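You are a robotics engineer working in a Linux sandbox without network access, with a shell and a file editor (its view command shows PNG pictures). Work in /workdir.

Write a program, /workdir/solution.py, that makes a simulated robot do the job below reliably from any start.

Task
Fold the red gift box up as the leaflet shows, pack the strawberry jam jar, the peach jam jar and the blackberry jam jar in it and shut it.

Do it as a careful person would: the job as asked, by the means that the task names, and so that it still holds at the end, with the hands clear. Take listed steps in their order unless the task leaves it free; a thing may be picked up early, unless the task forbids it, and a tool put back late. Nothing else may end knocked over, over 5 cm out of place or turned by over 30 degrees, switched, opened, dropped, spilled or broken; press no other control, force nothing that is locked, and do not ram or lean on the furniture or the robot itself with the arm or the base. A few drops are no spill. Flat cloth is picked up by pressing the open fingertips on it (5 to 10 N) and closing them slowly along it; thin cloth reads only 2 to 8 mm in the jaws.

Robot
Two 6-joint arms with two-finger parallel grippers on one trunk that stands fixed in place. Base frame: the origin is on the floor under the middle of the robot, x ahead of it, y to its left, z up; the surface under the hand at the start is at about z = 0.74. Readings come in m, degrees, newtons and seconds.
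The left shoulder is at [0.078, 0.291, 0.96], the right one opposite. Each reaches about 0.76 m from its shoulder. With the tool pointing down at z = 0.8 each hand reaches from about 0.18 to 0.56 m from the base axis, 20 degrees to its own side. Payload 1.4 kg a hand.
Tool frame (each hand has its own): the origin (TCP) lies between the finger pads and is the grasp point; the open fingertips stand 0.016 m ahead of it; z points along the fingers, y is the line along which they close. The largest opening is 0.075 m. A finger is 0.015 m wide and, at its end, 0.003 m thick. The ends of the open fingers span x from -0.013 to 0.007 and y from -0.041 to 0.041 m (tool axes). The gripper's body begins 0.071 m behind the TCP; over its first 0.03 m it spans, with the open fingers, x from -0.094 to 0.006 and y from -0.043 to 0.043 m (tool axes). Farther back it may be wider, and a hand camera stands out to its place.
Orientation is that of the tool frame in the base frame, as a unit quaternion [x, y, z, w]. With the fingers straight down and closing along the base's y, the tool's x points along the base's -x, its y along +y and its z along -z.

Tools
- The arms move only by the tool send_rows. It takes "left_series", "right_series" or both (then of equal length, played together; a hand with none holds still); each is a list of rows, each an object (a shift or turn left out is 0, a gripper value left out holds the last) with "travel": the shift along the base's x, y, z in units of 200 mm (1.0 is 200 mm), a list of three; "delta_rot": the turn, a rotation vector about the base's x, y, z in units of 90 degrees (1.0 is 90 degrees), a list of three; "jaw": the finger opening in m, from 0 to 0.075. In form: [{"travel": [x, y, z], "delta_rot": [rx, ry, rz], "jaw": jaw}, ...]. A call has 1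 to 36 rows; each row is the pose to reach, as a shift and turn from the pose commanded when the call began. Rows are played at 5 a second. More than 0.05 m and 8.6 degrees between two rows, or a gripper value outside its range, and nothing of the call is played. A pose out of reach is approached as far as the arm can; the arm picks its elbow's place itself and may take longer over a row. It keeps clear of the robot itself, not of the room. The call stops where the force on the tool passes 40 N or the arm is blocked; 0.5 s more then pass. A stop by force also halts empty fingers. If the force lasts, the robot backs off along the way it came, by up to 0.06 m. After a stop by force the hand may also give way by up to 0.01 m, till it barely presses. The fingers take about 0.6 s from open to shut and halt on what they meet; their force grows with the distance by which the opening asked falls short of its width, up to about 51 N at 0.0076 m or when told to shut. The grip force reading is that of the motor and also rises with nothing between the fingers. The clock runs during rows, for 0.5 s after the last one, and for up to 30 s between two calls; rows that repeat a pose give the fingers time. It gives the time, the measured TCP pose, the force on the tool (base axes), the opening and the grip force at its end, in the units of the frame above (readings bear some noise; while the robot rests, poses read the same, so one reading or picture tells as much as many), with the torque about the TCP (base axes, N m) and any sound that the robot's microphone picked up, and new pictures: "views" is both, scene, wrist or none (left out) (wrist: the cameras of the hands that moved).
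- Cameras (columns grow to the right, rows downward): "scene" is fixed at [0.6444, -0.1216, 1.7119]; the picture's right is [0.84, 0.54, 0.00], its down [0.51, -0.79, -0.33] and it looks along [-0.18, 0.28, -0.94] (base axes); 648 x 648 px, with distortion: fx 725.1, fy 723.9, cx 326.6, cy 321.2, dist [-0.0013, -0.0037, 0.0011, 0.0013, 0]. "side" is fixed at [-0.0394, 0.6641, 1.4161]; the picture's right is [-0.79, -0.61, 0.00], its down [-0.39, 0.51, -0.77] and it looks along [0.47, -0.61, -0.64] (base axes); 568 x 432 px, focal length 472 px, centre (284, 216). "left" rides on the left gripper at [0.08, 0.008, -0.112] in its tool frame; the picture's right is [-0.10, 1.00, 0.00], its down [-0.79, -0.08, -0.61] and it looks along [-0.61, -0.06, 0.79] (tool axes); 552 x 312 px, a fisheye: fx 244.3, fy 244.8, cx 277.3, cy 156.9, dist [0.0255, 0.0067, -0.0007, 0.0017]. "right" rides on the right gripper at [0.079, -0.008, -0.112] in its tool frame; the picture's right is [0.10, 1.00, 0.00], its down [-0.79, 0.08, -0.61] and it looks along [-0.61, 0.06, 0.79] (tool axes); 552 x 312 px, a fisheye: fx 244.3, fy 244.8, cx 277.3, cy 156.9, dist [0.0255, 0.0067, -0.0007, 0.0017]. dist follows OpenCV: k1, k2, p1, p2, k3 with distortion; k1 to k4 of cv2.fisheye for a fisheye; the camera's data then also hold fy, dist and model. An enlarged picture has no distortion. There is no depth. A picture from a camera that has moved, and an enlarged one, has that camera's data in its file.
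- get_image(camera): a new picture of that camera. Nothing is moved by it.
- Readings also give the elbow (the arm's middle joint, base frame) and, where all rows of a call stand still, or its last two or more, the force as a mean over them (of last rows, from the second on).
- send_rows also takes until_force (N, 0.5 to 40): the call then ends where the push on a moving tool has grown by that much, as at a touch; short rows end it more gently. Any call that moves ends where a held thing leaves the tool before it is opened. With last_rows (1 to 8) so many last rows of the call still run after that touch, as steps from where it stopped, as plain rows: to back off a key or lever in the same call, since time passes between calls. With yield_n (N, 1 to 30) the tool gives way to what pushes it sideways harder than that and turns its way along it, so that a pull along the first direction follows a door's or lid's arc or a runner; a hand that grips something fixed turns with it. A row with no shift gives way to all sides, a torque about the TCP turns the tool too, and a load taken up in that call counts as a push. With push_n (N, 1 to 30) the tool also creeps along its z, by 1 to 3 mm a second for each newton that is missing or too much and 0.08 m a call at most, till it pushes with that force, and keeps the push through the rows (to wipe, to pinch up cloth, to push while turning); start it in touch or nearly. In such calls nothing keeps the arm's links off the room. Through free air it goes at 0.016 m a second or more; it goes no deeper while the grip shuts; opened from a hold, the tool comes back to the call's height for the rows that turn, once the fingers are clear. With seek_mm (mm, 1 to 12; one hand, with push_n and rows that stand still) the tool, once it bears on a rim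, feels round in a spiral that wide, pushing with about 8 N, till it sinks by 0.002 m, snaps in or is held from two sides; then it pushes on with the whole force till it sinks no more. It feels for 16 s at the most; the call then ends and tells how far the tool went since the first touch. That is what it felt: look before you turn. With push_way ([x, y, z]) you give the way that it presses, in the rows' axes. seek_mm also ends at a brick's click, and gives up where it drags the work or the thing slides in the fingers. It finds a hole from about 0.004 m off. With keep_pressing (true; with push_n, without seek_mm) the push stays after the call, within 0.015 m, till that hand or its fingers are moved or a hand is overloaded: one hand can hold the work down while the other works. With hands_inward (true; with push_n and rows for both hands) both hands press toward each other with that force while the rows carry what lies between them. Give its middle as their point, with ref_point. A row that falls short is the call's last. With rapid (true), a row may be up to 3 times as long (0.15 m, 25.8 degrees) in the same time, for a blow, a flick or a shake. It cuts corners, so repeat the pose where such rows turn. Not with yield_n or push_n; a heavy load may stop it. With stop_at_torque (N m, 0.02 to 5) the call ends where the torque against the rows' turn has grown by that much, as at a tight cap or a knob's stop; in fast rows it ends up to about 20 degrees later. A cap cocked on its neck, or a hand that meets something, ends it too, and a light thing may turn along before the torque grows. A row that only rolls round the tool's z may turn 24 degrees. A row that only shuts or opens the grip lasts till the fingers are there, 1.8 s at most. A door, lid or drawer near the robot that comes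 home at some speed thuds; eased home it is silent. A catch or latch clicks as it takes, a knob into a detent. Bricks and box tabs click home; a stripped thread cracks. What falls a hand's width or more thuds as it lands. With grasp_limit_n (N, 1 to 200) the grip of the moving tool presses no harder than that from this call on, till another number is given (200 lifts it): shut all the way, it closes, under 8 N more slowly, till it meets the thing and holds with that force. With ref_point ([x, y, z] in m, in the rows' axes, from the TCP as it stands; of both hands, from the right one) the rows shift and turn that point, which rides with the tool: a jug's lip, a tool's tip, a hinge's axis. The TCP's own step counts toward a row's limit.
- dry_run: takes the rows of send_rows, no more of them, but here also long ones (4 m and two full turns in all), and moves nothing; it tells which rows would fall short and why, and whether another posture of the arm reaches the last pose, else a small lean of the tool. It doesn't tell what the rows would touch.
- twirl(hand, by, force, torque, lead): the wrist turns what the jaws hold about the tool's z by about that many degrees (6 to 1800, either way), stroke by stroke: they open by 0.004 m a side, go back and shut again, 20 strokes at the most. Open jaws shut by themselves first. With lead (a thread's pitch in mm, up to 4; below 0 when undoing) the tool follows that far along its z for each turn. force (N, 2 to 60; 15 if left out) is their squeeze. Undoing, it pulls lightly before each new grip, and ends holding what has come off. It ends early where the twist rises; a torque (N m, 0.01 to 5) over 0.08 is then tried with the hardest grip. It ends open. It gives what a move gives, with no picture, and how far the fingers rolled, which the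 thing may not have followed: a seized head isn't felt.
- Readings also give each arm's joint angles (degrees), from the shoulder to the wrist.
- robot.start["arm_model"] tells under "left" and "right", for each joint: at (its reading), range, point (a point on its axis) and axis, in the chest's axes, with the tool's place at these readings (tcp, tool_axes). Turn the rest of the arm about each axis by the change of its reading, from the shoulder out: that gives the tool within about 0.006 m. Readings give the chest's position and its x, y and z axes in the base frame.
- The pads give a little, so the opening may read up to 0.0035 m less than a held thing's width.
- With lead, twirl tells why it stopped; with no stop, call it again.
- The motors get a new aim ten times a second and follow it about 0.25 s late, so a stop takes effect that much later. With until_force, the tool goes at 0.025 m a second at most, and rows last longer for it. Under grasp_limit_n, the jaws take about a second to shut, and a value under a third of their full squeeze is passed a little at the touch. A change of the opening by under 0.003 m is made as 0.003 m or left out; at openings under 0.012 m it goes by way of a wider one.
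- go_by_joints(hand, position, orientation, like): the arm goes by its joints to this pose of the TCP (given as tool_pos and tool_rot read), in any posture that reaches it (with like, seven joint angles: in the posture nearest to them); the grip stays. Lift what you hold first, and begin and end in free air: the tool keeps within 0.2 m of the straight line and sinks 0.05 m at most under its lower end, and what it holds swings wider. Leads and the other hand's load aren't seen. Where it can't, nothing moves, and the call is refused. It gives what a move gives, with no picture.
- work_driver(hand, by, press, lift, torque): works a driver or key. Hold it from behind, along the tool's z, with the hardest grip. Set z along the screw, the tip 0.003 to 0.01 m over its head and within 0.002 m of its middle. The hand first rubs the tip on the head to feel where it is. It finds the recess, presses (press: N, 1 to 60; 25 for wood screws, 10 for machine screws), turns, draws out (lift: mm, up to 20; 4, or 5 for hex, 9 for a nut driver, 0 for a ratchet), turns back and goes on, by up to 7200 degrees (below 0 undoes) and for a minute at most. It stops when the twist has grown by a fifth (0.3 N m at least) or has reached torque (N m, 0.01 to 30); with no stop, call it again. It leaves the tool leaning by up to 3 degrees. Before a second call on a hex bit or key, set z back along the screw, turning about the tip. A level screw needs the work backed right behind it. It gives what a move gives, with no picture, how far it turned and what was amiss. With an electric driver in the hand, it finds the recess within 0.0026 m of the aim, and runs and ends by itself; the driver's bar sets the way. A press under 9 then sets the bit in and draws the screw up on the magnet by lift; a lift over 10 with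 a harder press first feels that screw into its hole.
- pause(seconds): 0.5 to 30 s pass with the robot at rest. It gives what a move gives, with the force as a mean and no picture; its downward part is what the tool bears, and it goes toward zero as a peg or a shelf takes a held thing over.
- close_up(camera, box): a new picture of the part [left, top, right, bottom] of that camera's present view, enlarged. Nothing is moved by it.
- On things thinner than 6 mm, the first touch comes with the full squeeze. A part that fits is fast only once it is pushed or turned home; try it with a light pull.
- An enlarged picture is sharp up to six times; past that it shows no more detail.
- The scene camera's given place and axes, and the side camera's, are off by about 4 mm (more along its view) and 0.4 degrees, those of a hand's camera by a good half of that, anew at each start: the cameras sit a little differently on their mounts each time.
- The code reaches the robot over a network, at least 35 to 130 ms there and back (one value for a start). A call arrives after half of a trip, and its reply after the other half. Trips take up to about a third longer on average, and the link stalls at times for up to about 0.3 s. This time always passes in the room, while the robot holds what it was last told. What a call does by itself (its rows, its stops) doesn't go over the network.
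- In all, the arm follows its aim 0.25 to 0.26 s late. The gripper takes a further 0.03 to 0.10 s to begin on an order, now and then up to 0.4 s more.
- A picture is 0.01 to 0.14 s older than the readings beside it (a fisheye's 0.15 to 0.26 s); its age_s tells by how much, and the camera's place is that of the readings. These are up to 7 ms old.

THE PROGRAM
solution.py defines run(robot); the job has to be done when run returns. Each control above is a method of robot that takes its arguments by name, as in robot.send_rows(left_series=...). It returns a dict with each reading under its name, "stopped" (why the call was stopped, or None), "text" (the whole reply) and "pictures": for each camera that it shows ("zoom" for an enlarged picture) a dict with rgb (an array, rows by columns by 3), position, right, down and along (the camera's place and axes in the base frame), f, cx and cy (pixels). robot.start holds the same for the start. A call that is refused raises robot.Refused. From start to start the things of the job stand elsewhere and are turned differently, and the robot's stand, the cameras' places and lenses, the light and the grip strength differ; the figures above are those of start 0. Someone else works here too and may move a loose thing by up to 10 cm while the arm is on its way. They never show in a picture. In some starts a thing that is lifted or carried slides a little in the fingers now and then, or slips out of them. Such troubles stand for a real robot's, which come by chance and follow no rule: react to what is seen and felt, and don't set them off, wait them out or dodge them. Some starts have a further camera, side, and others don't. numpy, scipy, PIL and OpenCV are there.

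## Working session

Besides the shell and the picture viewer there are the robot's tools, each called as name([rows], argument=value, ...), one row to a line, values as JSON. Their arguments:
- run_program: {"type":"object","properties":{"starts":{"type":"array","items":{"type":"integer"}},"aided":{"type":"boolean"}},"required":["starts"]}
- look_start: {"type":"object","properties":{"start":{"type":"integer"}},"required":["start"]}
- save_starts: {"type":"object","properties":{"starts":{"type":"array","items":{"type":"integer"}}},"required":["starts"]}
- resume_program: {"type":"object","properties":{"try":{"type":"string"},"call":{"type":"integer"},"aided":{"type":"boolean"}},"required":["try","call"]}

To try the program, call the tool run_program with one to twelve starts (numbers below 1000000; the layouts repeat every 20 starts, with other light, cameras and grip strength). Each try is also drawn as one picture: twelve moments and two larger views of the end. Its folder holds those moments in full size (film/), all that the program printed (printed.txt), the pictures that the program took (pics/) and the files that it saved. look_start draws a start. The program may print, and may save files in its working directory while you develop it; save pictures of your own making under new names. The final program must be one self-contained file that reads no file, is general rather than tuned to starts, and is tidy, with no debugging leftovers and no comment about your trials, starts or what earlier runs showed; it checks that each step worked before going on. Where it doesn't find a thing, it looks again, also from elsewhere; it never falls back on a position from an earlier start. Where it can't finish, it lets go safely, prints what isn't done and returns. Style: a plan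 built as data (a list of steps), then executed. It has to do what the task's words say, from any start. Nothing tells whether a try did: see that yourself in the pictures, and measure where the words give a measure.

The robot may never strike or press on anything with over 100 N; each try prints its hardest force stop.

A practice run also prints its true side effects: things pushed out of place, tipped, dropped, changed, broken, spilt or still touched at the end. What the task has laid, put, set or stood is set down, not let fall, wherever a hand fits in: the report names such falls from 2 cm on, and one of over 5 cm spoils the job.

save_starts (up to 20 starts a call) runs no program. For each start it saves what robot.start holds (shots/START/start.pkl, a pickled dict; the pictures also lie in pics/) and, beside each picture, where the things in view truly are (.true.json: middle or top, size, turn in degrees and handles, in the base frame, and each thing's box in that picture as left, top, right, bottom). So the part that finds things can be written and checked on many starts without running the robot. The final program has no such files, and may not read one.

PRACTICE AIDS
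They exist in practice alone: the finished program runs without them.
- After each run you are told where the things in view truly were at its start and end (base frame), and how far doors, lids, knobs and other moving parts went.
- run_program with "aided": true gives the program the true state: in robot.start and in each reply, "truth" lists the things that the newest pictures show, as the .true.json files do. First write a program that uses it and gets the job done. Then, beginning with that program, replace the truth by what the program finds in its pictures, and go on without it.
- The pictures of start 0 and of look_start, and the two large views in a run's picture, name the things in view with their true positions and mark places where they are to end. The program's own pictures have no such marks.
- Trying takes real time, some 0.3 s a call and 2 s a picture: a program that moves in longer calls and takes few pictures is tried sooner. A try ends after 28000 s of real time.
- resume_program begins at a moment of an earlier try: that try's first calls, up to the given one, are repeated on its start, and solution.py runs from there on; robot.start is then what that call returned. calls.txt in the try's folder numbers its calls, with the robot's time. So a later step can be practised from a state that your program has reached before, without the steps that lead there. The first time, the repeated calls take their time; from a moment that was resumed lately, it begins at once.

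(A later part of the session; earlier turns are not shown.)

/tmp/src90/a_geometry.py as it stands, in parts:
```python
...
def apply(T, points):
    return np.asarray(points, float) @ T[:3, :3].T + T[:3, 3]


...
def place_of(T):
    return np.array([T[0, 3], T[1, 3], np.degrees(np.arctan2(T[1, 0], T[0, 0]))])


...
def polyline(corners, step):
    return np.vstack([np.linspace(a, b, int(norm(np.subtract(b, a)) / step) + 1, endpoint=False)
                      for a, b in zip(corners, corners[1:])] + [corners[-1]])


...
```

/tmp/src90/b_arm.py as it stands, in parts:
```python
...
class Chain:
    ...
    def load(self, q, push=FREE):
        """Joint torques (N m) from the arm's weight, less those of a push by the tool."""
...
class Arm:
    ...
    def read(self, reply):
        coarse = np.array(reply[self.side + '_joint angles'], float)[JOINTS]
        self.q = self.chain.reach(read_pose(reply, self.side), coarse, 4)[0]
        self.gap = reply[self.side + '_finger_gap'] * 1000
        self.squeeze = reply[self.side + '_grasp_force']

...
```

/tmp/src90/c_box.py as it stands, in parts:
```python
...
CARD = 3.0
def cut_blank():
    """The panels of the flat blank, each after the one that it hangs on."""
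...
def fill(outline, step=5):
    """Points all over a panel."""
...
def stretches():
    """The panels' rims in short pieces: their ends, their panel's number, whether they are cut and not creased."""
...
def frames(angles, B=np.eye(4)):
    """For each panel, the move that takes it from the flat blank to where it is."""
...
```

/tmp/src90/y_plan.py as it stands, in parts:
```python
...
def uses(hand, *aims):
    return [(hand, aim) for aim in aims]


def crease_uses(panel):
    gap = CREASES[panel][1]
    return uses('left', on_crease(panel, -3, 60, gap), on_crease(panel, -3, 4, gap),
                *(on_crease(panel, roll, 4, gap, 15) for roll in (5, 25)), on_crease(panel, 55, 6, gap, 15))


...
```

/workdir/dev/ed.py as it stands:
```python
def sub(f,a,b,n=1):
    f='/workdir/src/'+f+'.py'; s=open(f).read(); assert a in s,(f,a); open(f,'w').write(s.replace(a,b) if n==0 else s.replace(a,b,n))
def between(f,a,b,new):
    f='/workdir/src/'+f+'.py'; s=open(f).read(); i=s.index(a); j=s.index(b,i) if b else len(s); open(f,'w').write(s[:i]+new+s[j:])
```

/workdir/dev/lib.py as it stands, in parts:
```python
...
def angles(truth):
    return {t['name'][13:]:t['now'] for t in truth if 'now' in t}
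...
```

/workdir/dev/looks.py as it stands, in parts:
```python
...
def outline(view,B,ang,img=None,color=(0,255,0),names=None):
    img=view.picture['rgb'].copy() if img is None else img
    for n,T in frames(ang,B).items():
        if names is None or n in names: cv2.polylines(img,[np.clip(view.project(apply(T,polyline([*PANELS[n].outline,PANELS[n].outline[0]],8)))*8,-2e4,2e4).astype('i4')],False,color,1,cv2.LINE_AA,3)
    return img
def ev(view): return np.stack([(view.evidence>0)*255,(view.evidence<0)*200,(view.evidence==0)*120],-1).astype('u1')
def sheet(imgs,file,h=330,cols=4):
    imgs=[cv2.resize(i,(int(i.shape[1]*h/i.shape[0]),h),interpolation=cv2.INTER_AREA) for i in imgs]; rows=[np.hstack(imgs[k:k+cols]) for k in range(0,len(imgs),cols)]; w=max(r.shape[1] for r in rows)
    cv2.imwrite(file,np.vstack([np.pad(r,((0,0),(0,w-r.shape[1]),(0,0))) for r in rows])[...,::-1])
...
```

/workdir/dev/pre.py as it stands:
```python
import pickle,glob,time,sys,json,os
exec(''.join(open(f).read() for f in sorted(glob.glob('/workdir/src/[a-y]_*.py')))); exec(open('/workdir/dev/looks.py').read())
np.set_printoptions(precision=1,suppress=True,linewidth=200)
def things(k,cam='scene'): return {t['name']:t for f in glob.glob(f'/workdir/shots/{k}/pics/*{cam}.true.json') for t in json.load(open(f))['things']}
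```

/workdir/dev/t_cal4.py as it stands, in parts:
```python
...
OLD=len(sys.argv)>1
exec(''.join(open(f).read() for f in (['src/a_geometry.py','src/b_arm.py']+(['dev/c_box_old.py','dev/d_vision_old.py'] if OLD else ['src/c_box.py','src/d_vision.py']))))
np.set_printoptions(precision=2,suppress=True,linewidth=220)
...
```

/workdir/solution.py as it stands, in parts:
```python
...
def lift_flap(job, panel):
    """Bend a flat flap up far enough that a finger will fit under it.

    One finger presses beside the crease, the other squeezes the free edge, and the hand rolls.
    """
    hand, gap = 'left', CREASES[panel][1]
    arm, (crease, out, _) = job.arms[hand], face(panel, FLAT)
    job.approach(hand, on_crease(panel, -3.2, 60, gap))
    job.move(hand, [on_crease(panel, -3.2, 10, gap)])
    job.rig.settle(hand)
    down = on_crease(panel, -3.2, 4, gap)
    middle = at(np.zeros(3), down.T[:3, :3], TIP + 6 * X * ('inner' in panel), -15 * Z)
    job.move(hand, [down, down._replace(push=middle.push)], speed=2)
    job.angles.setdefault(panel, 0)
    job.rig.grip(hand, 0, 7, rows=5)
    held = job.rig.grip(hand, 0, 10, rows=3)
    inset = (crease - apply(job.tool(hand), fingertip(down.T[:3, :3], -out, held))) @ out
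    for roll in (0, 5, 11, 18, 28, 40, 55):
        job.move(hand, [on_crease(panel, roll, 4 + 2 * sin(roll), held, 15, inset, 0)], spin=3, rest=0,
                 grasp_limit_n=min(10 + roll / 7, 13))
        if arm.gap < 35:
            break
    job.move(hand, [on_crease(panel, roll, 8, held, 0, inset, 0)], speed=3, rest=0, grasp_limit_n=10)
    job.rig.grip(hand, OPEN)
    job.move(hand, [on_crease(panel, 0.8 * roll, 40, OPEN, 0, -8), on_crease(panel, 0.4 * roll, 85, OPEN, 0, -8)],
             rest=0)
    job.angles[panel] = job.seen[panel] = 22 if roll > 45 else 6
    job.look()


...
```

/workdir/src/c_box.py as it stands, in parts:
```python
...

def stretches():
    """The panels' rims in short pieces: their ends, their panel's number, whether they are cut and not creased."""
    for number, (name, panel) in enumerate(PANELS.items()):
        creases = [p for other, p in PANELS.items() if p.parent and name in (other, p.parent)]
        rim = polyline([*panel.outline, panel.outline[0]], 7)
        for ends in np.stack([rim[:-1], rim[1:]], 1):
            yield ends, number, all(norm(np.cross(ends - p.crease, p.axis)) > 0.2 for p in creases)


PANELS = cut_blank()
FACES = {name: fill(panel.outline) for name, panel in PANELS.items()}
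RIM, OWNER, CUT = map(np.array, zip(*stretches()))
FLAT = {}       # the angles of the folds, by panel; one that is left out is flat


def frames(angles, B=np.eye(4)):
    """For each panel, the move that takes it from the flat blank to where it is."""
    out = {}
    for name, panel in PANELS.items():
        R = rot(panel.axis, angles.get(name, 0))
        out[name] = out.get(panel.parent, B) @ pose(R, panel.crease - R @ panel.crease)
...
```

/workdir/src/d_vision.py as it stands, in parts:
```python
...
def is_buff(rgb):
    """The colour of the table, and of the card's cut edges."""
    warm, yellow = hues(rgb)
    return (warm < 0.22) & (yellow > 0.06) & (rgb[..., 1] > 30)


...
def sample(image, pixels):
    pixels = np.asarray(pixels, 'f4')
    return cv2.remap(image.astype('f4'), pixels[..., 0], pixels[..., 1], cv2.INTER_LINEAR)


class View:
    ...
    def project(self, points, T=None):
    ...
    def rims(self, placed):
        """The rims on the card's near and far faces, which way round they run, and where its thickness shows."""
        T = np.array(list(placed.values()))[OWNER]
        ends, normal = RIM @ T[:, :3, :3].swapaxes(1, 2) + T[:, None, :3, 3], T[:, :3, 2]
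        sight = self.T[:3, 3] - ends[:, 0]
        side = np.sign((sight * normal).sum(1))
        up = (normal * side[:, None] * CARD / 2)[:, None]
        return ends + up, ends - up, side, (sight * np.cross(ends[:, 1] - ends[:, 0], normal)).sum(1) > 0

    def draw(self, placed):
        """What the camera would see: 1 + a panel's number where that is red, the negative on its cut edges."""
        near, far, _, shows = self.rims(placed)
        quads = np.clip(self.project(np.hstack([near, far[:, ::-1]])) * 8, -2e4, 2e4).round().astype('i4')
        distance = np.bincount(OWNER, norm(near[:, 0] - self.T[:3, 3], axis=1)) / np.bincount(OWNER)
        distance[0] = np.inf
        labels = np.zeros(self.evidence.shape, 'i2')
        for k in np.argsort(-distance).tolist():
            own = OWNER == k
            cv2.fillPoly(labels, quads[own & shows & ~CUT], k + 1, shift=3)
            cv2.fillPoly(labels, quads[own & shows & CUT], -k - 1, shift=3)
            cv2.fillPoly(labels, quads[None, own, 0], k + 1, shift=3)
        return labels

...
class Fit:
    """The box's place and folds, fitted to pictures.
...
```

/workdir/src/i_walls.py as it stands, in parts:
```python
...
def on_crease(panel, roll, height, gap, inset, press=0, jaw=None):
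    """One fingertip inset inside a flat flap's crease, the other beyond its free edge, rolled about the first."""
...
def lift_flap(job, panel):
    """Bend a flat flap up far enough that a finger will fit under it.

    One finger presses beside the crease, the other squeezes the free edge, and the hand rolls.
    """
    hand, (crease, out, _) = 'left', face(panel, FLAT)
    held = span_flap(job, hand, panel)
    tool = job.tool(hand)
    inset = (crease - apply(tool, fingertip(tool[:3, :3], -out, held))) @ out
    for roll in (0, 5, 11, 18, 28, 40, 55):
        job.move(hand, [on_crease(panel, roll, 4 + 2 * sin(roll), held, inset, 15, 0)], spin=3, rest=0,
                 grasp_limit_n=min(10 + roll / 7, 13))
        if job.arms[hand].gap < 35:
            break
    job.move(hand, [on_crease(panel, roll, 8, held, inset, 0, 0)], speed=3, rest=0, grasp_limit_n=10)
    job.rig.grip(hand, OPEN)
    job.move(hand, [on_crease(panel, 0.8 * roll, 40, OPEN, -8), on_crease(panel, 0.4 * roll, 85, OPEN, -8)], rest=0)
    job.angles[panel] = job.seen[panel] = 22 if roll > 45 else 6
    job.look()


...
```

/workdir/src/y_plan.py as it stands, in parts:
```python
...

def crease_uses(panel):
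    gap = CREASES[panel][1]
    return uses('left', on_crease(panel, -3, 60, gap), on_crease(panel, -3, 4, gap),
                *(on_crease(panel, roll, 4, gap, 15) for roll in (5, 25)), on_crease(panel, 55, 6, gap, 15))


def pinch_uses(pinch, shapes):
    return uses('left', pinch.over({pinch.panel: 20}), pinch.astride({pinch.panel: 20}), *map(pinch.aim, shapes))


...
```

```bash
cd /workdir; cat > /tmp/e.py <<'E'
exec(open('/workdir/dev/ed.py').read())
sub('i_walls',"""    tool = job.tool(hand)
    inset = (crease""","""    job.angles.setdefault(panel, 0)
    tool = job.tool(hand)
    inset = (crease""")
between('y_plan',"def crease_uses","def pinch_uses","""def crease_uses(panel):
    return uses('left', *(on_crease(panel, roll, height, SPANS[panel].before, 4.6, press) for roll, height, press in (
        (-3, 60, 0), (-3, 4, 0), (5, 4, 15), (25, 4, 15), (55, 6, 15))))


""")
E
python3 /tmp/e.py; for s in 33 28 36; do echo "=== $s"; grep -B7 -A12 "TROUBLE" runs/092_start$s/log.txt | cut -c1-190; done
```

```text
=== 33
483 875s take/settle r(91,48,172) e(-1,2,1) g30.1 box 1,-2,-1,0,0
484 877s hold_tuck/take r(56,47,171) e(0,1,-1) g30.1 box 1,-2,-1,0,0
485 879s take/pinch r(56,48,167) e(-1,2,-4) g2.4 S29 box 1,-2,-1,1,0 peach(6,3,38)t0
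486 881s fold_wing/hold_tuck r(56,48,168) e(-0,1,-4) g2.1 S55 box 1,-2,-1,0,0
487 882s let_go/release l(-60,46,168) e(-0,0,-0) g2.1 S55 box 1,-2,-1,1,0
488 884s let_go/release l(-60,47,169) e(-0,1,0) g26.9 box 1,-2,-1,0,0
489 885s approach/let_go l(-107,37,194) e(-1,3,-2) g26.9 box 1,-2,-1,0,0
TROUBLE out of the left arm's reach fold_wing/approach/travel/solve
492 887s let_go/release r(57,46,167) e(-0,0,-0) g2.1 S55 lid=-2 tuck=24 straw(47,1,38)t0 peach(5,3,38)t0
493 888s let_go/release r(57,46,168) e(-0,1,0) g26.9 lid=-1
494 890s recover/let_go r(113,50,169) e(0,4,1) g26.9
UNFINISHED {'front': 89, 'tuck': 23, 'back': 90, 'lid': 0, 'innerR': 96, 'innerL': 96, 'back earR': 90, 'front earR': 90, 'outerR': 91, 'topR': 84, 'back earL': 90, 'front earL': 90, 'outerL
MARK  497 891.1
## 7 move the box to where the hands can work on it [445. 129. -85.]
499 902s park/travel r(647,-273,223) e(-0,-2,-1) g26.9 box -0,-2,-0,0,0
500 906s approach/travel l(17,-43,103) e(1,2,2) g30.1 box -0,-2,-0,0,0
503 909s bring/take l(23,-43,72) e(0,2,3) g30.1 box 0,-2,-1,0,0
504 910s take/settle l(23,-44,70) e(1,0,1) g30.1 box 0,-2,-1,0,0
505 911s bring/take l(35,-47,37) e(-2,-2,-1) g30.1 box 0,-2,-1,0,0
506 914s take/pinch l(37,-45,36) e(-0,-0,-2) g2.8 S29
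=== 28
519 974s shut_lid/press_home l(3,-21,61) e(-5,-3,-2) g27.7 box -3,-4,0,0,0
520 978s stand_by/let_go l(7,-16,154) e(-0,2,-1) g27.7 box -3,-4,0,0,0
522 982s stand_by/travel l(-212,14,151) e(-1,-0,1) g27.7 box -3,-4,0,0,0
   LOOK 524 [0.5 0.7 0.1] 0.69 tuck:88-6 lid:92-60 calls 2
UNFINISHED {'front': 89, 'tuck': 82, 'back': 93, 'lid': 31, 'innerR': 96, 'innerL': 96, 'back earR': 90, 'front earR': 92, 'outerR': 91, 'topR': 84, 'back earL': 90, 'front earL': 90, 'outer
MARK  525 983.7
## 8 tuck the lid in [419. 159. -79.]
TROUBLE out of the right arm's reach shut_lid/bend_tuck/hold_tuck/take/approach/travel/solve
   LOOK 529 [0.5 0.7 0.1] 0.74 tuck:88+16 lid:92-46 calls 2
UNFINISHED {'front': 89, 'tuck': 104, 'back': 92, 'lid': 46, 'innerR': 96, 'innerL': 96, 'back earR': 90, 'front earR': 92, 'outerR': 91, 'topR': 84, 'back earL': 90, 'front earL': 90, 'oute
MARK  530 985.8
## 8 move the box to where the hands can work on it [419. 159. -79.]
533 1000s park/travel r(648,-322,225) e(-0,-0,1) g14.2
534 1004s approach/travel l(15,-49,99) e(-2,-2,-3) g30.7
   LOOK 536 [0.5 0.7 0.1] 0.72 tuck:88+18 lid:92-27 calls 2
537 1007s bring/take l(23,-45,70) e(-0,2,1) g30.7
538 1008s bring/take l(28,-46,57) e(-9,0,20) g30.4
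539 1012s take/pinch l(29,-48,57) e(-4,5,20) g2.0 box 2,4,2,0,0 straw(48,-1,38)t0 peach(-1,-2,38)t0 black(-52,-0,38)t0
540 1016s bring/carry l(29,-48,57) e(-14,7,20) g2.0 r(1,2,3) box 21,9,2,0,0 straw(48,-1,38)t0 peach(-2,-1,38)t0 black(-53,0,38)t0
541 1018s let_go/release l(30,-59,57) e(-0,7,19) g26.7 box 20,11,2,0,0 straw(47,-1,38)t0 peach(-4,-2,38)t0 black(-54,-1,38)t0
=== 36
203 377s action/lift_flap l(4,202,16) e(-2,-6,-4) g0.6 box 2,10,0,1,0
204 379s action/lift_flap l(5,209,24) e(-1,-2,3) g74.4 box 2,8,0,1,0
205 380s action/lift_flap l(12,236,95) e(6,5,2) g74.4 box 2,8,0,1,0
   LOOK 207 [0.1 0.7 0. ] 0.73 tuck:5+14 calls 2
MARK  208 381.8
## 2 fold the back wall up [396. 172. -24.]
210 390s approach/travel r(77,9,76) e(-4,1,1) g0.0
TROUBLE the box is not as it was left raise_back/approach/expect
UNFINISHED {'front': 78, 'tuck': 4}
MARK  217 392.0
## 2 lift the tuck flap off the table [396. 171. -24.]
218 394s approach/travel l(7,222,58) e(-2,1,-1) g62.4
221 396s action/lift_flap l(3,220,5) e(-5,-2,-3) g62.4
222 397s lift_flap/settle l(9,223,6) e(1,2,-1) g62.4
223 398s lift_flap/settle l(9,223,9) e(2,2,2) g62.4
224 400s lift_flap/settle l(9,223,9) e(2,2,2) g62.4
225 402s action/lift_flap l(7,223,5) e(-0,2,2) g62.1
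226 409s action/lift_flap l(8,220,4) e(-0,3,2) g51.9 S11 box 0,4,-0,1,0
227 410s action/lift_flap l(8,220,4) e(-0,3,2) g51.9 S10 box 0,4,-0,1,0
228 411s action/lift_flap l(8,220,5) e(0,-0,1) g51.9 S10 tuck=7 box 0,4,-0,1,0
```

```bash
cd /workdir; grep -A40 "540 1016s" runs/092_start28/log.txt | cut -c1-170; cat > /tmp/s.py <<'E'
exec(open('/workdir/dev/pre.py').read())
ims=[]
for n in (524,529):
    d=load(f'/workdir/runs/092_start28/look{n}.pkl')
    for v,m in zip(d['V'],d['masks']):
        m=np.unpackbits(m)[:v.evidence.size].reshape(v.evidence.shape)>0; v.evidence[(v.evidence<0)&~m]=0
    F=Fit(d['V'],*d['guess']); print(F.share,F.angles['lid'],F.angles['tuck'],d['guess'][3])
    for v in d['V']: ims+=[outline(v,F.B,F.angles,names=('lid','tuck','front')),ev(v)]
sheet(ims,'/tmp/a.png',h=300,cols=4)
E
python3 /tmp/s.py
```

```text
540 1016s bring/carry l(29,-48,57) e(-14,7,20) g2.0 r(1,2,3) box 21,9,2,0,0 straw(48,-1,38)t0 peach(-2,-1,38)t0 black(-53,0,38)t0
541 1018s let_go/release l(30,-59,57) e(-0,7,19) g26.7 box 20,11,2,0,0 straw(47,-1,38)t0 peach(-4,-2,38)t0 black(-54,-1,38)t0
542 1019s bring/let_go l(9,-63,88) e(2,2,0) g27.1 box 20,11,2,0,0
   LOOK 544 [ 0.4  0.6 -0.3] 0.91 tuck:88+20 lid:92-10 calls 2
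MARK  545 1021.3
## 8 press the lid home [447. 131. -76.]
546 1023s approach/travel l(5,-19,126) e(-1,1,1) g27.1
   LOOK 548 [ 0.4  0.7 -0.4] 0.82 tuck:88+20 lid:92+13 calls 2
549 1028s action/press_lid l(6,-19,64) e(1,1,-3) g27.1
550 1030s press_lid/press_home l(6,-20,61) e(1,1,-2) g27.1
551 1034s stand_by/let_go l(7,-19,154) e(1,2,0) g27.1
552 1037s stand_by/travel l(-214,11,149) e(-1,-1,-0) g27.1
   LOOK 554 [ 0.4  0.6 -0.3] 0.93 lid:92+16 calls 2
MARK  555 1038.6
## 9 take the hands away and check the box [447. 131. -76.]
556 1042s park/travel l(-449,-107,224) e(0,0,1) g27.1
MARK  558 1043.9
FINISHED
0.7366548042704626 31.11916227714885 80.43921692446789 {'tuck': 50, 'lid': 55}
0.7798507462686567 41.313352447295685 101.20063037070786 {}
```

View /tmp/a.png

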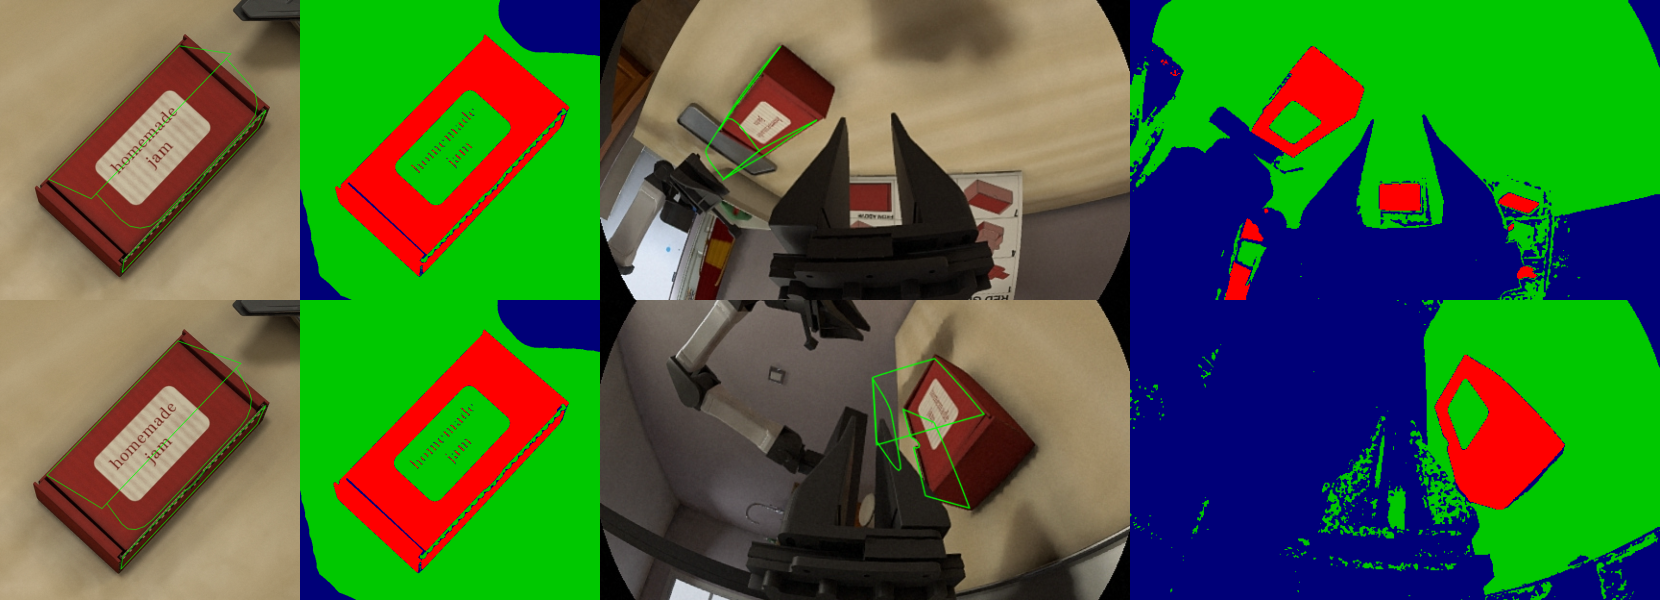

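```bash
cd /workdir; cat > /tmp/s.py <<'E'
exec(open('/workdir/dev/pre.py').read())
ims=[]
for run in sorted(glob.glob('/workdir/runs/092_start*')):
    d=load(sorted(glob.glob(run+'/look*.pkl'))[-1])
    if d['ang'].get('lid',0)<80: continue
    v=d['V'][0]; T=frames({'back':d['ang']['back'],'lid':d['ang']['lid']},d['B'])['lid']
    xs,ys=np.arange(-80,80.1,.5),np.arange(104,195,.5); gx,gy=np.meshgrid(xs,ys)
    im=sample(v.picture['rgb'],v.project(apply(T,np.stack([gx,gy,0*gx],-1).reshape(-1,3)).reshape(*gx.shape,3)))
    m=cv2.morphologyEx(is_buff(im).astype('u1'),cv2.MORPH_CLOSE,np.ones((9,9))); n,l,st,c=cv2.connectedComponentsWithStats(m); k=1+st[1:,4].argmax(); x,y,w,h,a=st[k]
    print(run[-7:],xs[x],xs[x+w-1],ys[y],ys[y+h-1]); ims.append(im.astype('u1'))
sheet(ims,'/tmp/a.png',h=182,cols=4)
E
python3 /tmp/s.py
```

```text
start20 -80.0 80.0 104.0 174.5
start22 -48.0 47.5 124.0 174.5
start26 36.5 48.0 124.0 134.5
start28 -48.0 47.5 124.0 175.0
start30 -47.5 48.0 124.0 174.5
start32 -48.0 47.0 124.5 175.0
start33 -47.5 48.0 123.0 173.5
start36 -48.0 47.5 124.0 174.5
start37 -46.5 48.5 124.5 174.5
start38 -48.0 47.5 124.5 175.0
```

View /tmp/a.png

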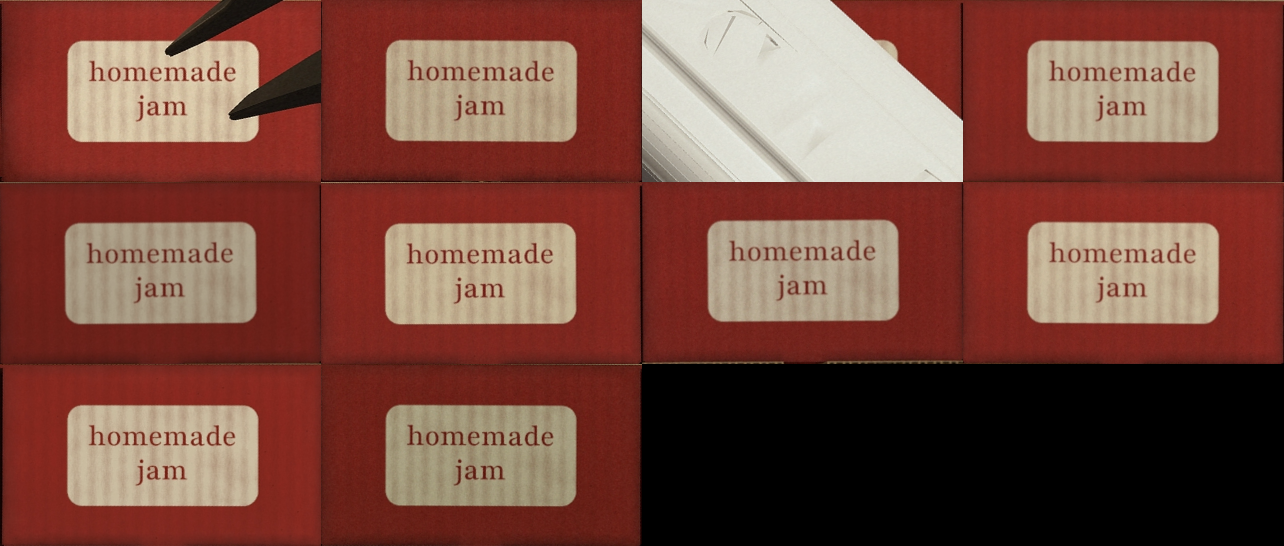

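```bash
cd /workdir; cat > /tmp/e.py <<'E'
exec(open('/workdir/dev/ed.py').read())
between('c_box',"def stretches","FLAT = ",'''def stretches():
    """The rims of the panels, and of the label outside the lid, in short pieces.

    Each comes with its panel's number, whether it is cut and not creased, and whether it is the label's.
    """
    for number, (name, panel) in enumerate(PANELS.items()):
        creases = [p for other, p in PANELS.items() if p.parent and name in (other, p.parent)]
        for outline in [panel.outline] + [LABEL] * (name == 'lid'):
            rim = polyline([*outline, outline[0]], 7)
            for ends in np.stack([rim[:-1], rim[1:]], 1):
                cut = all(norm(np.cross(ends - p.crease, p.axis)) > 0.2 for p in creases)
                yield ends, number, cut, outline is LABEL


PANELS = cut_blank()
LABEL = np.array([(x, 149.5 + y, CARD / 2) for x, y in (
    (48, -21), (44, -25.3), (-44, -25.3), (-48, -21), (-48, 21), (-44, 25.3), (44, 25.3), (48, 21))])
FACES = {name: fill(panel.outline) for name, panel in PANELS.items()}
RIM, OWNER, CUT, PRINTED = map(np.array, zip(*stretches()))
''')
sub('d_vision',"""        return ends + up, ends - up, side, (sight * np.cross(ends[:, 1] - ends[:, 0], normal)).sum(1) > 0
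""","""        return ends + up, ends - up, side, ((sight * np.cross(ends[:, 1] - ends[:, 0], normal)).sum(1) > 0) & ~PRINTED
""")
sub('d_vision','''the negative on its cut edges."""
        near, far, _, shows''','''the negative where it is pale."""
        near, far, side, shows''')
sub('d_vision',"""            cv2.fillPoly(labels, quads[None, own, 0], k + 1, shift=3)
""","""            cv2.fillPoly(labels, quads[None, own & ~PRINTED, 0], k + 1, shift=3)
            if (own & PRINTED & (side < 0)).any():
                cv2.fillPoly(labels, quads[None, PRINTED, 0], -k - 1, shift=3)
""")
E
python3 /tmp/e.py; cat > dev/t_lid.py <<'E'
exec(open('/workdir/dev/pre.py').read())
for f in sorted(glob.glob('/workdir/runs/%s_start*/look*.pkl'%sys.argv[1])):
    d=pickle.load(open(f,'rb'))
    if d['step']<8 or d['ang'].get('lid',0)<30: continue
    d=load(f)
    for v,m in zip(d['V'],d['masks']):
        m=np.unpackbits(m)[:v.evidence.size].reshape(v.evidence.shape)>0; v.evidence[(v.evidence<0)&~m]=0
    F=Fit(d['V'],*d['guess']); e=place_of(inv(d['B'])@F.B); g=d['guess'][1]
    print(d['name'],len(d['V']),e,'%.2f'%F.share,'lid true %.0f guess %.0f fit %.0f'%(d['ang']['lid'],g['lid'],F.angles['lid']),'tuck %.0f %.0f %.0f'%(d['ang']['tuck'],g['tuck'],F.angles['tuck']),'back %.0f %.0f'%(d['ang']['back'],F.angles['back']))
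E
(OMP_NUM_THREADS=1 python3 dev/t_lid.py 089 > /tmp/o1 2>&1 &); OMP_NUM_THREADS=1 python3 dev/t_lid.py 092 > /tmp/o2 2>&1; sleep 8; cat /tmp/o1 /tmp/o2
```

```text
089s21:520 2 [0.  1.1 0. ] 0.96 lid true 92 guess 90 fit 94 tuck 88 89 89 back 91 91
089s23:515 2 [0.  0.5 0.6] 0.96 lid true 92 guess 90 fit 93 tuck 88 89 89 back 91 90
089s24:518 2 [-0.1 -0.5 -0.3] 0.93 lid true 92 guess 90 fit 87 tuck 88 89 96 back 91 93
089s25:534 2 [-0.4 -0.5  0.5] 0.96 lid true 92 guess 90 fit 93 tuck 88 89 89 back 91 91
089s29:540 2 [ 0.1 -1.1 -0.2] 0.90 lid true 92 guess 90 fit 93 tuck 88 89 89 back 91 91
089s32:583 2 [ 0.2 -0.1 -0. ] 0.85 lid true 92 guess 90 fit 89 tuck 87 89 89 back 91 92
089s34:555 2 [-1.6 -0.3  0.1] 0.88 lid true 92 guess 90 fit 93 tuck 88 89 89 back 91 91
089s35:514 2 [ 0.  -0.4 -0.2] 0.91 lid true 92 guess 90 fit 88 tuck 88 89 97 back 91 92
089s39:539 2 [ 0.1  0.2 -0.4] 0.95 lid true 92 guess 90 fit 91 tuck 88 89 92 back 91 92
092s20:574 2 [1.1 0.5 0. ] 0.92 lid true 92 guess 90 fit 90 tuck 88 89 88 back 91 92
092s20:585 2 [ 1.1  0.5 -0. ] 0.79 lid true 92 guess 89 fit 90 tuck 88 89 86 back 91 92
092s22:528 2 [-0.1 -0.6 -0.3] 0.89 lid true 92 guess 90 fit 93 tuck 88 89 92 back 91 91
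092s22:533 1 [-0.1 -0.6 -0.3] 0.86 lid true 92 guess 93 fit 93 tuck 88 89 94 back 91 91
092s26:657 2 [0.1 1.  0.2] 0.87 lid true 90 guess 90 fit 89 tuck 90 89 94 back 91 92
092s26:662 1 [-1.4  2.2  0.1] 0.92 lid true 90 guess 86 fit 85 tuck 90 89 89 back 91 94
092s28:524 2 [0.4 0.7 0.1] 0.95 lid true 92 guess 90 fit 91 tuck 88 89 89 back 91 92
092s28:529 2 [0.5 0.7 0.1] 0.64 lid true 92 guess 31 fit 55 tuck 88 82 108 back 91 92
092s28:536 2 [0.5 0.7 0.1] 0.90 lid true 92 guess 46 fit 82 tuck 88 104 110 back 91 93
092s28:544 2 [ 0.3  0.6 -0.3] 0.90 lid true 92 guess 64 fit 88 tuck 88 106 107 back 91 92
092s28:548 2 [ 0.4  0.5 -0.2] 0.82 lid true 92 guess 81 fit 89 tuck 88 108 109 back 91 92
092s28:554 2 [ 0.3  0.6 -0.3] 0.92 lid true 92 guess 90 fit 91 tuck 88 89 89 back 91 92
092s28:557 1 [ 0.4  0.6 -0.3] 0.85 lid true 92 guess 108 fit 85 tuck 88 91 95 back 91 93
092s30:542 2 [0.3 0.8 0.4] 0.91 lid true 92 guess 90 fit 88 tuck 88 89 94 back 91 92
092s30:547 1 [0.4 0.8 0.4] 0.82 lid true 92 guess 107 fit 87 tuck 88 88 89 back 91 93
092s32:524 2 [-0.2  0.5  0.2] 0.91 lid true 92 guess 90 fit 87 tuck 88 89 89 back 91 92
092s32:528 2 [-0.   0.6  0.2] 0.86 lid true 92 guess 83 fit 90 tuck 88 91 97 back 91 92
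092s32:534 2 [-0.2  0.5  0.2] 0.90 lid true 92 guess 90 fit 88 tuck 88 89 93 back 91 92
092s32:538 2 [-0.4  0.5  0.3] 0.88 lid true 92 guess 82 fit 89 tuck 88 95 96 back 91 92
092s32:544 2 [-0.2  0.5  0.2] 0.90 lid true 92 guess 90 fit 87 tuck 88 89 90 back 91 93
092s32:549 1 [-0.1  0.5  0.2] 0.80 lid true 92 guess 107 fit 111 tuck 88 89 85 back 91 93
092s33:549 2 [0.7 2.  0.4] 0.95 lid true 92 guess 90 fit 88 tuck 88 89 98 back 91 93
092s33:555 1 [0.9 2.  0.4] 0.79 lid true 92 guess 115 fit 117 tuck 88 90 83 back 91 93
092s36:601 2 [-0.2  0.9 -0.4] 0.90 lid true 92 guess 90 fit 87 tuck 88 89 96 back 91 92
092s36:606 1 [ 0.4  0.9 -0.3] 0.91 lid true 92 guess 106 fit 106 tuck 88 89 88 back 91 93
092s37:563 2 [ 1.2  0.4 -0.1] 0.94 lid true 92 guess 90 fit 90 tuck 88 89 94 back 91 92
092s37:568 1 [ 1.1  0.4 -0.1] 0.94 lid true 92 guess 98 fit 103 tuck 88 89 90 back 91 93
092s38:559 2 [ 0.3  0.4 -0.2] 0.96 lid true 92 guess 90 fit 92 tuck 88 89 89 back 91 92
092s38:564 1 [ 0.2  0.4 -0.2] 0.96 lid true 92 guess 97 fit 93 tuck 88 89 89 back 91 92
```

```bash
cd /workdir; grep -B9 -A4 "TROUBLE" runs/092_start26/log.txt | cut -c1-190; tail -42 runs/092_start26/log.txt | cut -c1-190
```

```text
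   LOOK 327 [-0.8  0.2  0.3] 0.70 front:86-17 calls 1
MARK  328 580.1
## 4 fold the left back ear in [389. 203. -89.]
329 583s stand_by/travel l(-216,10,152) e(-1,-0,1) g27.5
330 589s approach/travel r(77,-72,91) e(-0,-0,1) g30.4
   LOOK 332 [-1.1  0.   0.2] 0.73 front:86-17 calls 2
333 592s clamp_front/take r(68,-68,61) e(-1,0,1) g30.4
334 593s clamp_front/take r(66,-63,56) e(-14,12,24) g30.7 r(3,4,-1) front=91 box -28,19,-1,0,0
335 596s take/pinch r(65,-56,62) e(-20,20,30) g0.0 r(5,5,-1) front=86 box -31,20,-1,0,0
TROUBLE the right fingers shut to 0.0 mm fold_ear/clamp_front/take/pinch/expect
338 597s recover/let_go r(112,-90,76) e(-2,2,1) g0.0 front=83 box -31,20,-1,0,0
   LOOK 340 [-0.7 -0.5  0.5] 0.77 front:83-15 calls 2
UNFINISHED {'front': 68, 'tuck': 18, 'back': 58, 'lid': 6, 'innerR': 17, 'innerL': 26, 'back earR': 87, 'front earR': 91, 'outerR': 26, 'topR': 46}
MARK  341 599.7
--
442 795s build_side/roll_side r(76,-4,38) e(-4,-2,2) g31.0 topR=98 innerR=44 box -2,-1,-1,0,0
443 797s build_side/roll_side r(81,-3,37) e(-4,-2,7) g18.6 topR=96 innerR=64 box -2,-1,-1,0,0
444 798s lock_side/squeeze_side r(85,-5,41) e(-4,3,14) g9.6 S50 topL=81 topR=71 innerR=109 box -5,2,1,3,1
445 800s lock_side/pinch r(86,-5,37) e(-3,2,10) g11.2 S7 topR=76 innerR=105 box -5,2,1,0,0
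   !! {'heard': 'click'}
446 802s build_side/lock_side r(87,-7,29) e(-2,1,2) g11.8 S10 topR=81 innerR=100 box -5,2,1,0,0
447 804s lock_side/release r(86,-7,29) e(-0,0,0) g10.9 S6 box -5,2,1,2,1
   !! {'right hand out of reach, approached as far as the arm can': "row 1 (row 1: the arm can't take that pose from this posture; short by 0.0 m and 3.0 degrees)"}
449 806s lock_side/release r(86,-6,29) e(-0,-0,-0) g17.9 innerR=99 box -5,2,1,1,0
TROUBLE right hand out of reach, approached as far as the arm can build_side/lock_side/release/grip/play/play
452 808s let_go/release r(86,-6,29) e(-0,-0,-0) g42.9 box -5,2,1,0,0
453 809s recover/let_go r(79,-37,74) e(-2,0,0) g42.9 box -5,2,1,0,0
454 811s let_go/release l(-88,-5,27) e(-1,-1,-1) g9.0 S32 box -5,2,1,0,0
455 812s let_go/release l(-88,-2,29) e(-1,2,1) g33.9 innerL=98 box -5,2,1,0,0
--
609 1073s approach/travel l(-6,31,175) e(2,0,-1) g64.0 back=90
612 1076s action/shut_lid l(6,20,139) e(1,0,-1) g66.9
613 1078s action/shut_lid l(6,8,134) e(1,0,0) g44.5 tuck=94
614 1080s shut_lid/let_go r(102,4,145) e(-0,2,-0) g13.8 lid=17 box 1,4,1,0,0 straw(47,-1,38)t0 peach(0,1,38)t0 black(-45,-1,38)t0
   !! {'stopped': 'stopped in row 11 (left hand): the held thing left the tool; the commanded pose is now the measured one', 'stopped in row 11 (left hand)': 'the held thing left the tool; t
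616 1084s action/shut_lid l(4,4,102) e(1,2,-3) g37.1 lid=32 tuck=132 box 2,2,1,0,0 straw(47,-1,38)t0 peach(-1,1,38)t0 black(-45,-1,38)t0
616 1084s action/shut_lid l(4,4,102) e(1,2,-3) g37.1 box 2,2,1,0,0
617 1088s action/shut_lid l(5,-4,86) e(1,10,8) g41.0 r(3,-0,0) lid=45 straw(47,0,38)t0 peach(0,2,38)t0 black(-45,-1,38)t0
618 1091s action/shut_lid l(6,-0,85) e(2,33,9) g56.6 r(8,-0,0) lid=35 tuck=122
TROUBLE something is in the way of the lid shut_lid/expect
   !! {'stopped': 'stopped in row 3 (left hand): the held thing left the tool; the commanded pose is now the measured one', 'stopped in row 3 (left hand)': 'the held thing left the tool; the
622 1093s let_go/release l(5,4,88) e(-1,5,3) g56.0 lid=27 tuck=119
622 1093s let_go/release l(5,4,88) e(-1,5,3) g56.0
623 1095s let_go/release l(5,6,88) e(-1,6,3) g74.9 lid=22 tuck=76
616 1084s action/shut_lid l(4,4,102) e(1,2,-3) g37.1 box 2,2,1,0,0
617 1088s action/shut_lid l(5,-4,86) e(1,10,8) g41.0 r(3,-0,0) lid=45 straw(47,0,38)t0 peach(0,2,38)t0 black(-45,-1,38)t0
618 1091s action/shut_lid l(6,-0,85) e(2,33,9) g56.6 r(8,-0,0) lid=35 tuck=122
TROUBLE something is in the way of the lid shut_lid/expect
   !! {'stopped': 'stopped in row 3 (left hand): the held thing left the tool; the commanded pose is now the measured one', 'stopped in row 3 (left hand)': 'the held thing left the tool; the
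622 1093s let_go/release l(5,4,88) e(-1,5,3) g56.0 lid=27 tuck=119
622 1093s let_go/release l(5,4,88) e(-1,5,3) g56.0
623 1095s let_go/release l(5,6,88) e(-1,6,3) g74.9 lid=22 tuck=76
624 1096s recover/let_go l(-25,-3,129) e(1,3,0) g74.9
   LOOK 626 [-1.1  0.9  0.5] 0.70 wingL:92+40 calls 2
UNFINISHED {'front': 89, 'tuck': 77, 'back': 93, 'lid': 19, 'innerR': 96, 'innerL': 96, 'back earR': 90, 'front earR': 90, 'outerR': 89, 'topR': 84, 'back earL': 90, 'front earL': 90, 'outer
MARK  627 1098.0
## 8 tuck the lid in [408. 159. -79.]
629 1100s approach/travel r(105,-12,161) e(-1,-0,2) g29.8
   LOOK 631 [-0.9  0.8  0.4] 0.72 wingR:93+6 wingL:92+40 calls 2
632 1103s hold_tuck/take r(93,-15,136) e(1,-0,-3) g29.8
633 1104s take/settle r(93,-15,137) e(1,-0,-1) g29.8
634 1105s hold_tuck/take r(57,-17,137) e(-0,-2,-1) g29.8
635 1108s take/pinch r(57,-15,137) e(-0,0,-2) g2.2 S31 tuck=77
636 1109s bend_tuck/hold_tuck r(57,-15,137) e(-0,-0,-1) g2.2 S51 lid=24
637 1113s shut_lid/bend_tuck r(57,-11,134) e(-2,-10,-7) g2.2 S51 tuck=84 box -1,7,3,1,1 straw(46,-0,38)t1 peach(-0,2,38)t1 black(-47,-1,38)t1
639 1117s approach/travel l(-4,23,175) e(-0,0,-1) g64.0 back=89 box -2,7,3,1,0
   LOOK 641 [0.4 0.8 0.4] 0.77 wingR:93+6 wingL:92+30 calls 2
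642 1120s action/shut_lid l(5,10,134) e(0,1,-1) g71.0
643 1122s action/shut_lid l(5,-10,126) e(0,3,-3) g48.3 lid=33 tuck=75 box 0,10,-0,0,0 straw(47,-1,38)t0 peach(-0,-0,38)t0 black(-46,-4,38)t0
644 1124s shut_lid/let_go r(95,-5,148) e(1,2,3) g13.8 back=90 lid=30 tuck=85 wingR=91 box 9,11,2,0,0 straw(47,-3,38)t0 peach(-1,-1,38)t0 black(-47,-4,38)t0
645 1128s action/shut_lid l(-7,-12,100) e(-2,-4,-5) g36.5 lid=48 tuck=113 box 9,11,2,0,0
646 1131s action/shut_lid l(-6,-26,77) e(-1,1,-0) g39.7 lid=67 tuck=105 box 9,11,2,0,0
647 1134s action/shut_lid l(-9,-36,71) e(-4,6,-5) g56.6 lid=83 tuck=96 box 8,8,3,0,0 straw(46,-3,38)t0 peach(-1,-1,38)t0 black(-47,-3,38)t0
648 1136s action/shut_lid l(-8,-35,72) e(-3,6,-2) g56.3 lid=92 tuck=88 box 8,8,3,0,0
649 1138s action/shut_lid l(-8,-28,68) e(-3,-0,-2) g27.2 box 8,8,3,0,0
650 1141s shut_lid/press_home l(-8,-29,65) e(-3,1,1) g27.5 lid=90 tuck=90 box 8,8,3,1,0
651 1144s stand_by/let_go l(-4,-27,153) e(1,3,-1) g27.5 box 8,8,3,0,0
652 1147s stand_by/travel l(-223,12,151) e(-1,0,0) g27.5 box 8,8,3,0,0
   LOOK 657 [0.7 2.2 0.1] 0.72 wingR:91+8 calls 5
MARK  658 1149.9
## 9 take the hands away and check the box [428. 156. -73.]
659 1153s park/travel l(-424,-77,225) e(-1,-0,1) g27.5 box -1,-2,-0,0,0
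661 1165s park/travel r(611,-386,223) e(1,-1,-1) g13.8 box -1,-2,-0,0,0
   LOOK 662 [0.6 0.3 0.1] 0.84 wingL:92+30 calls 1
MARK  663 1166.5
FINISHED
```

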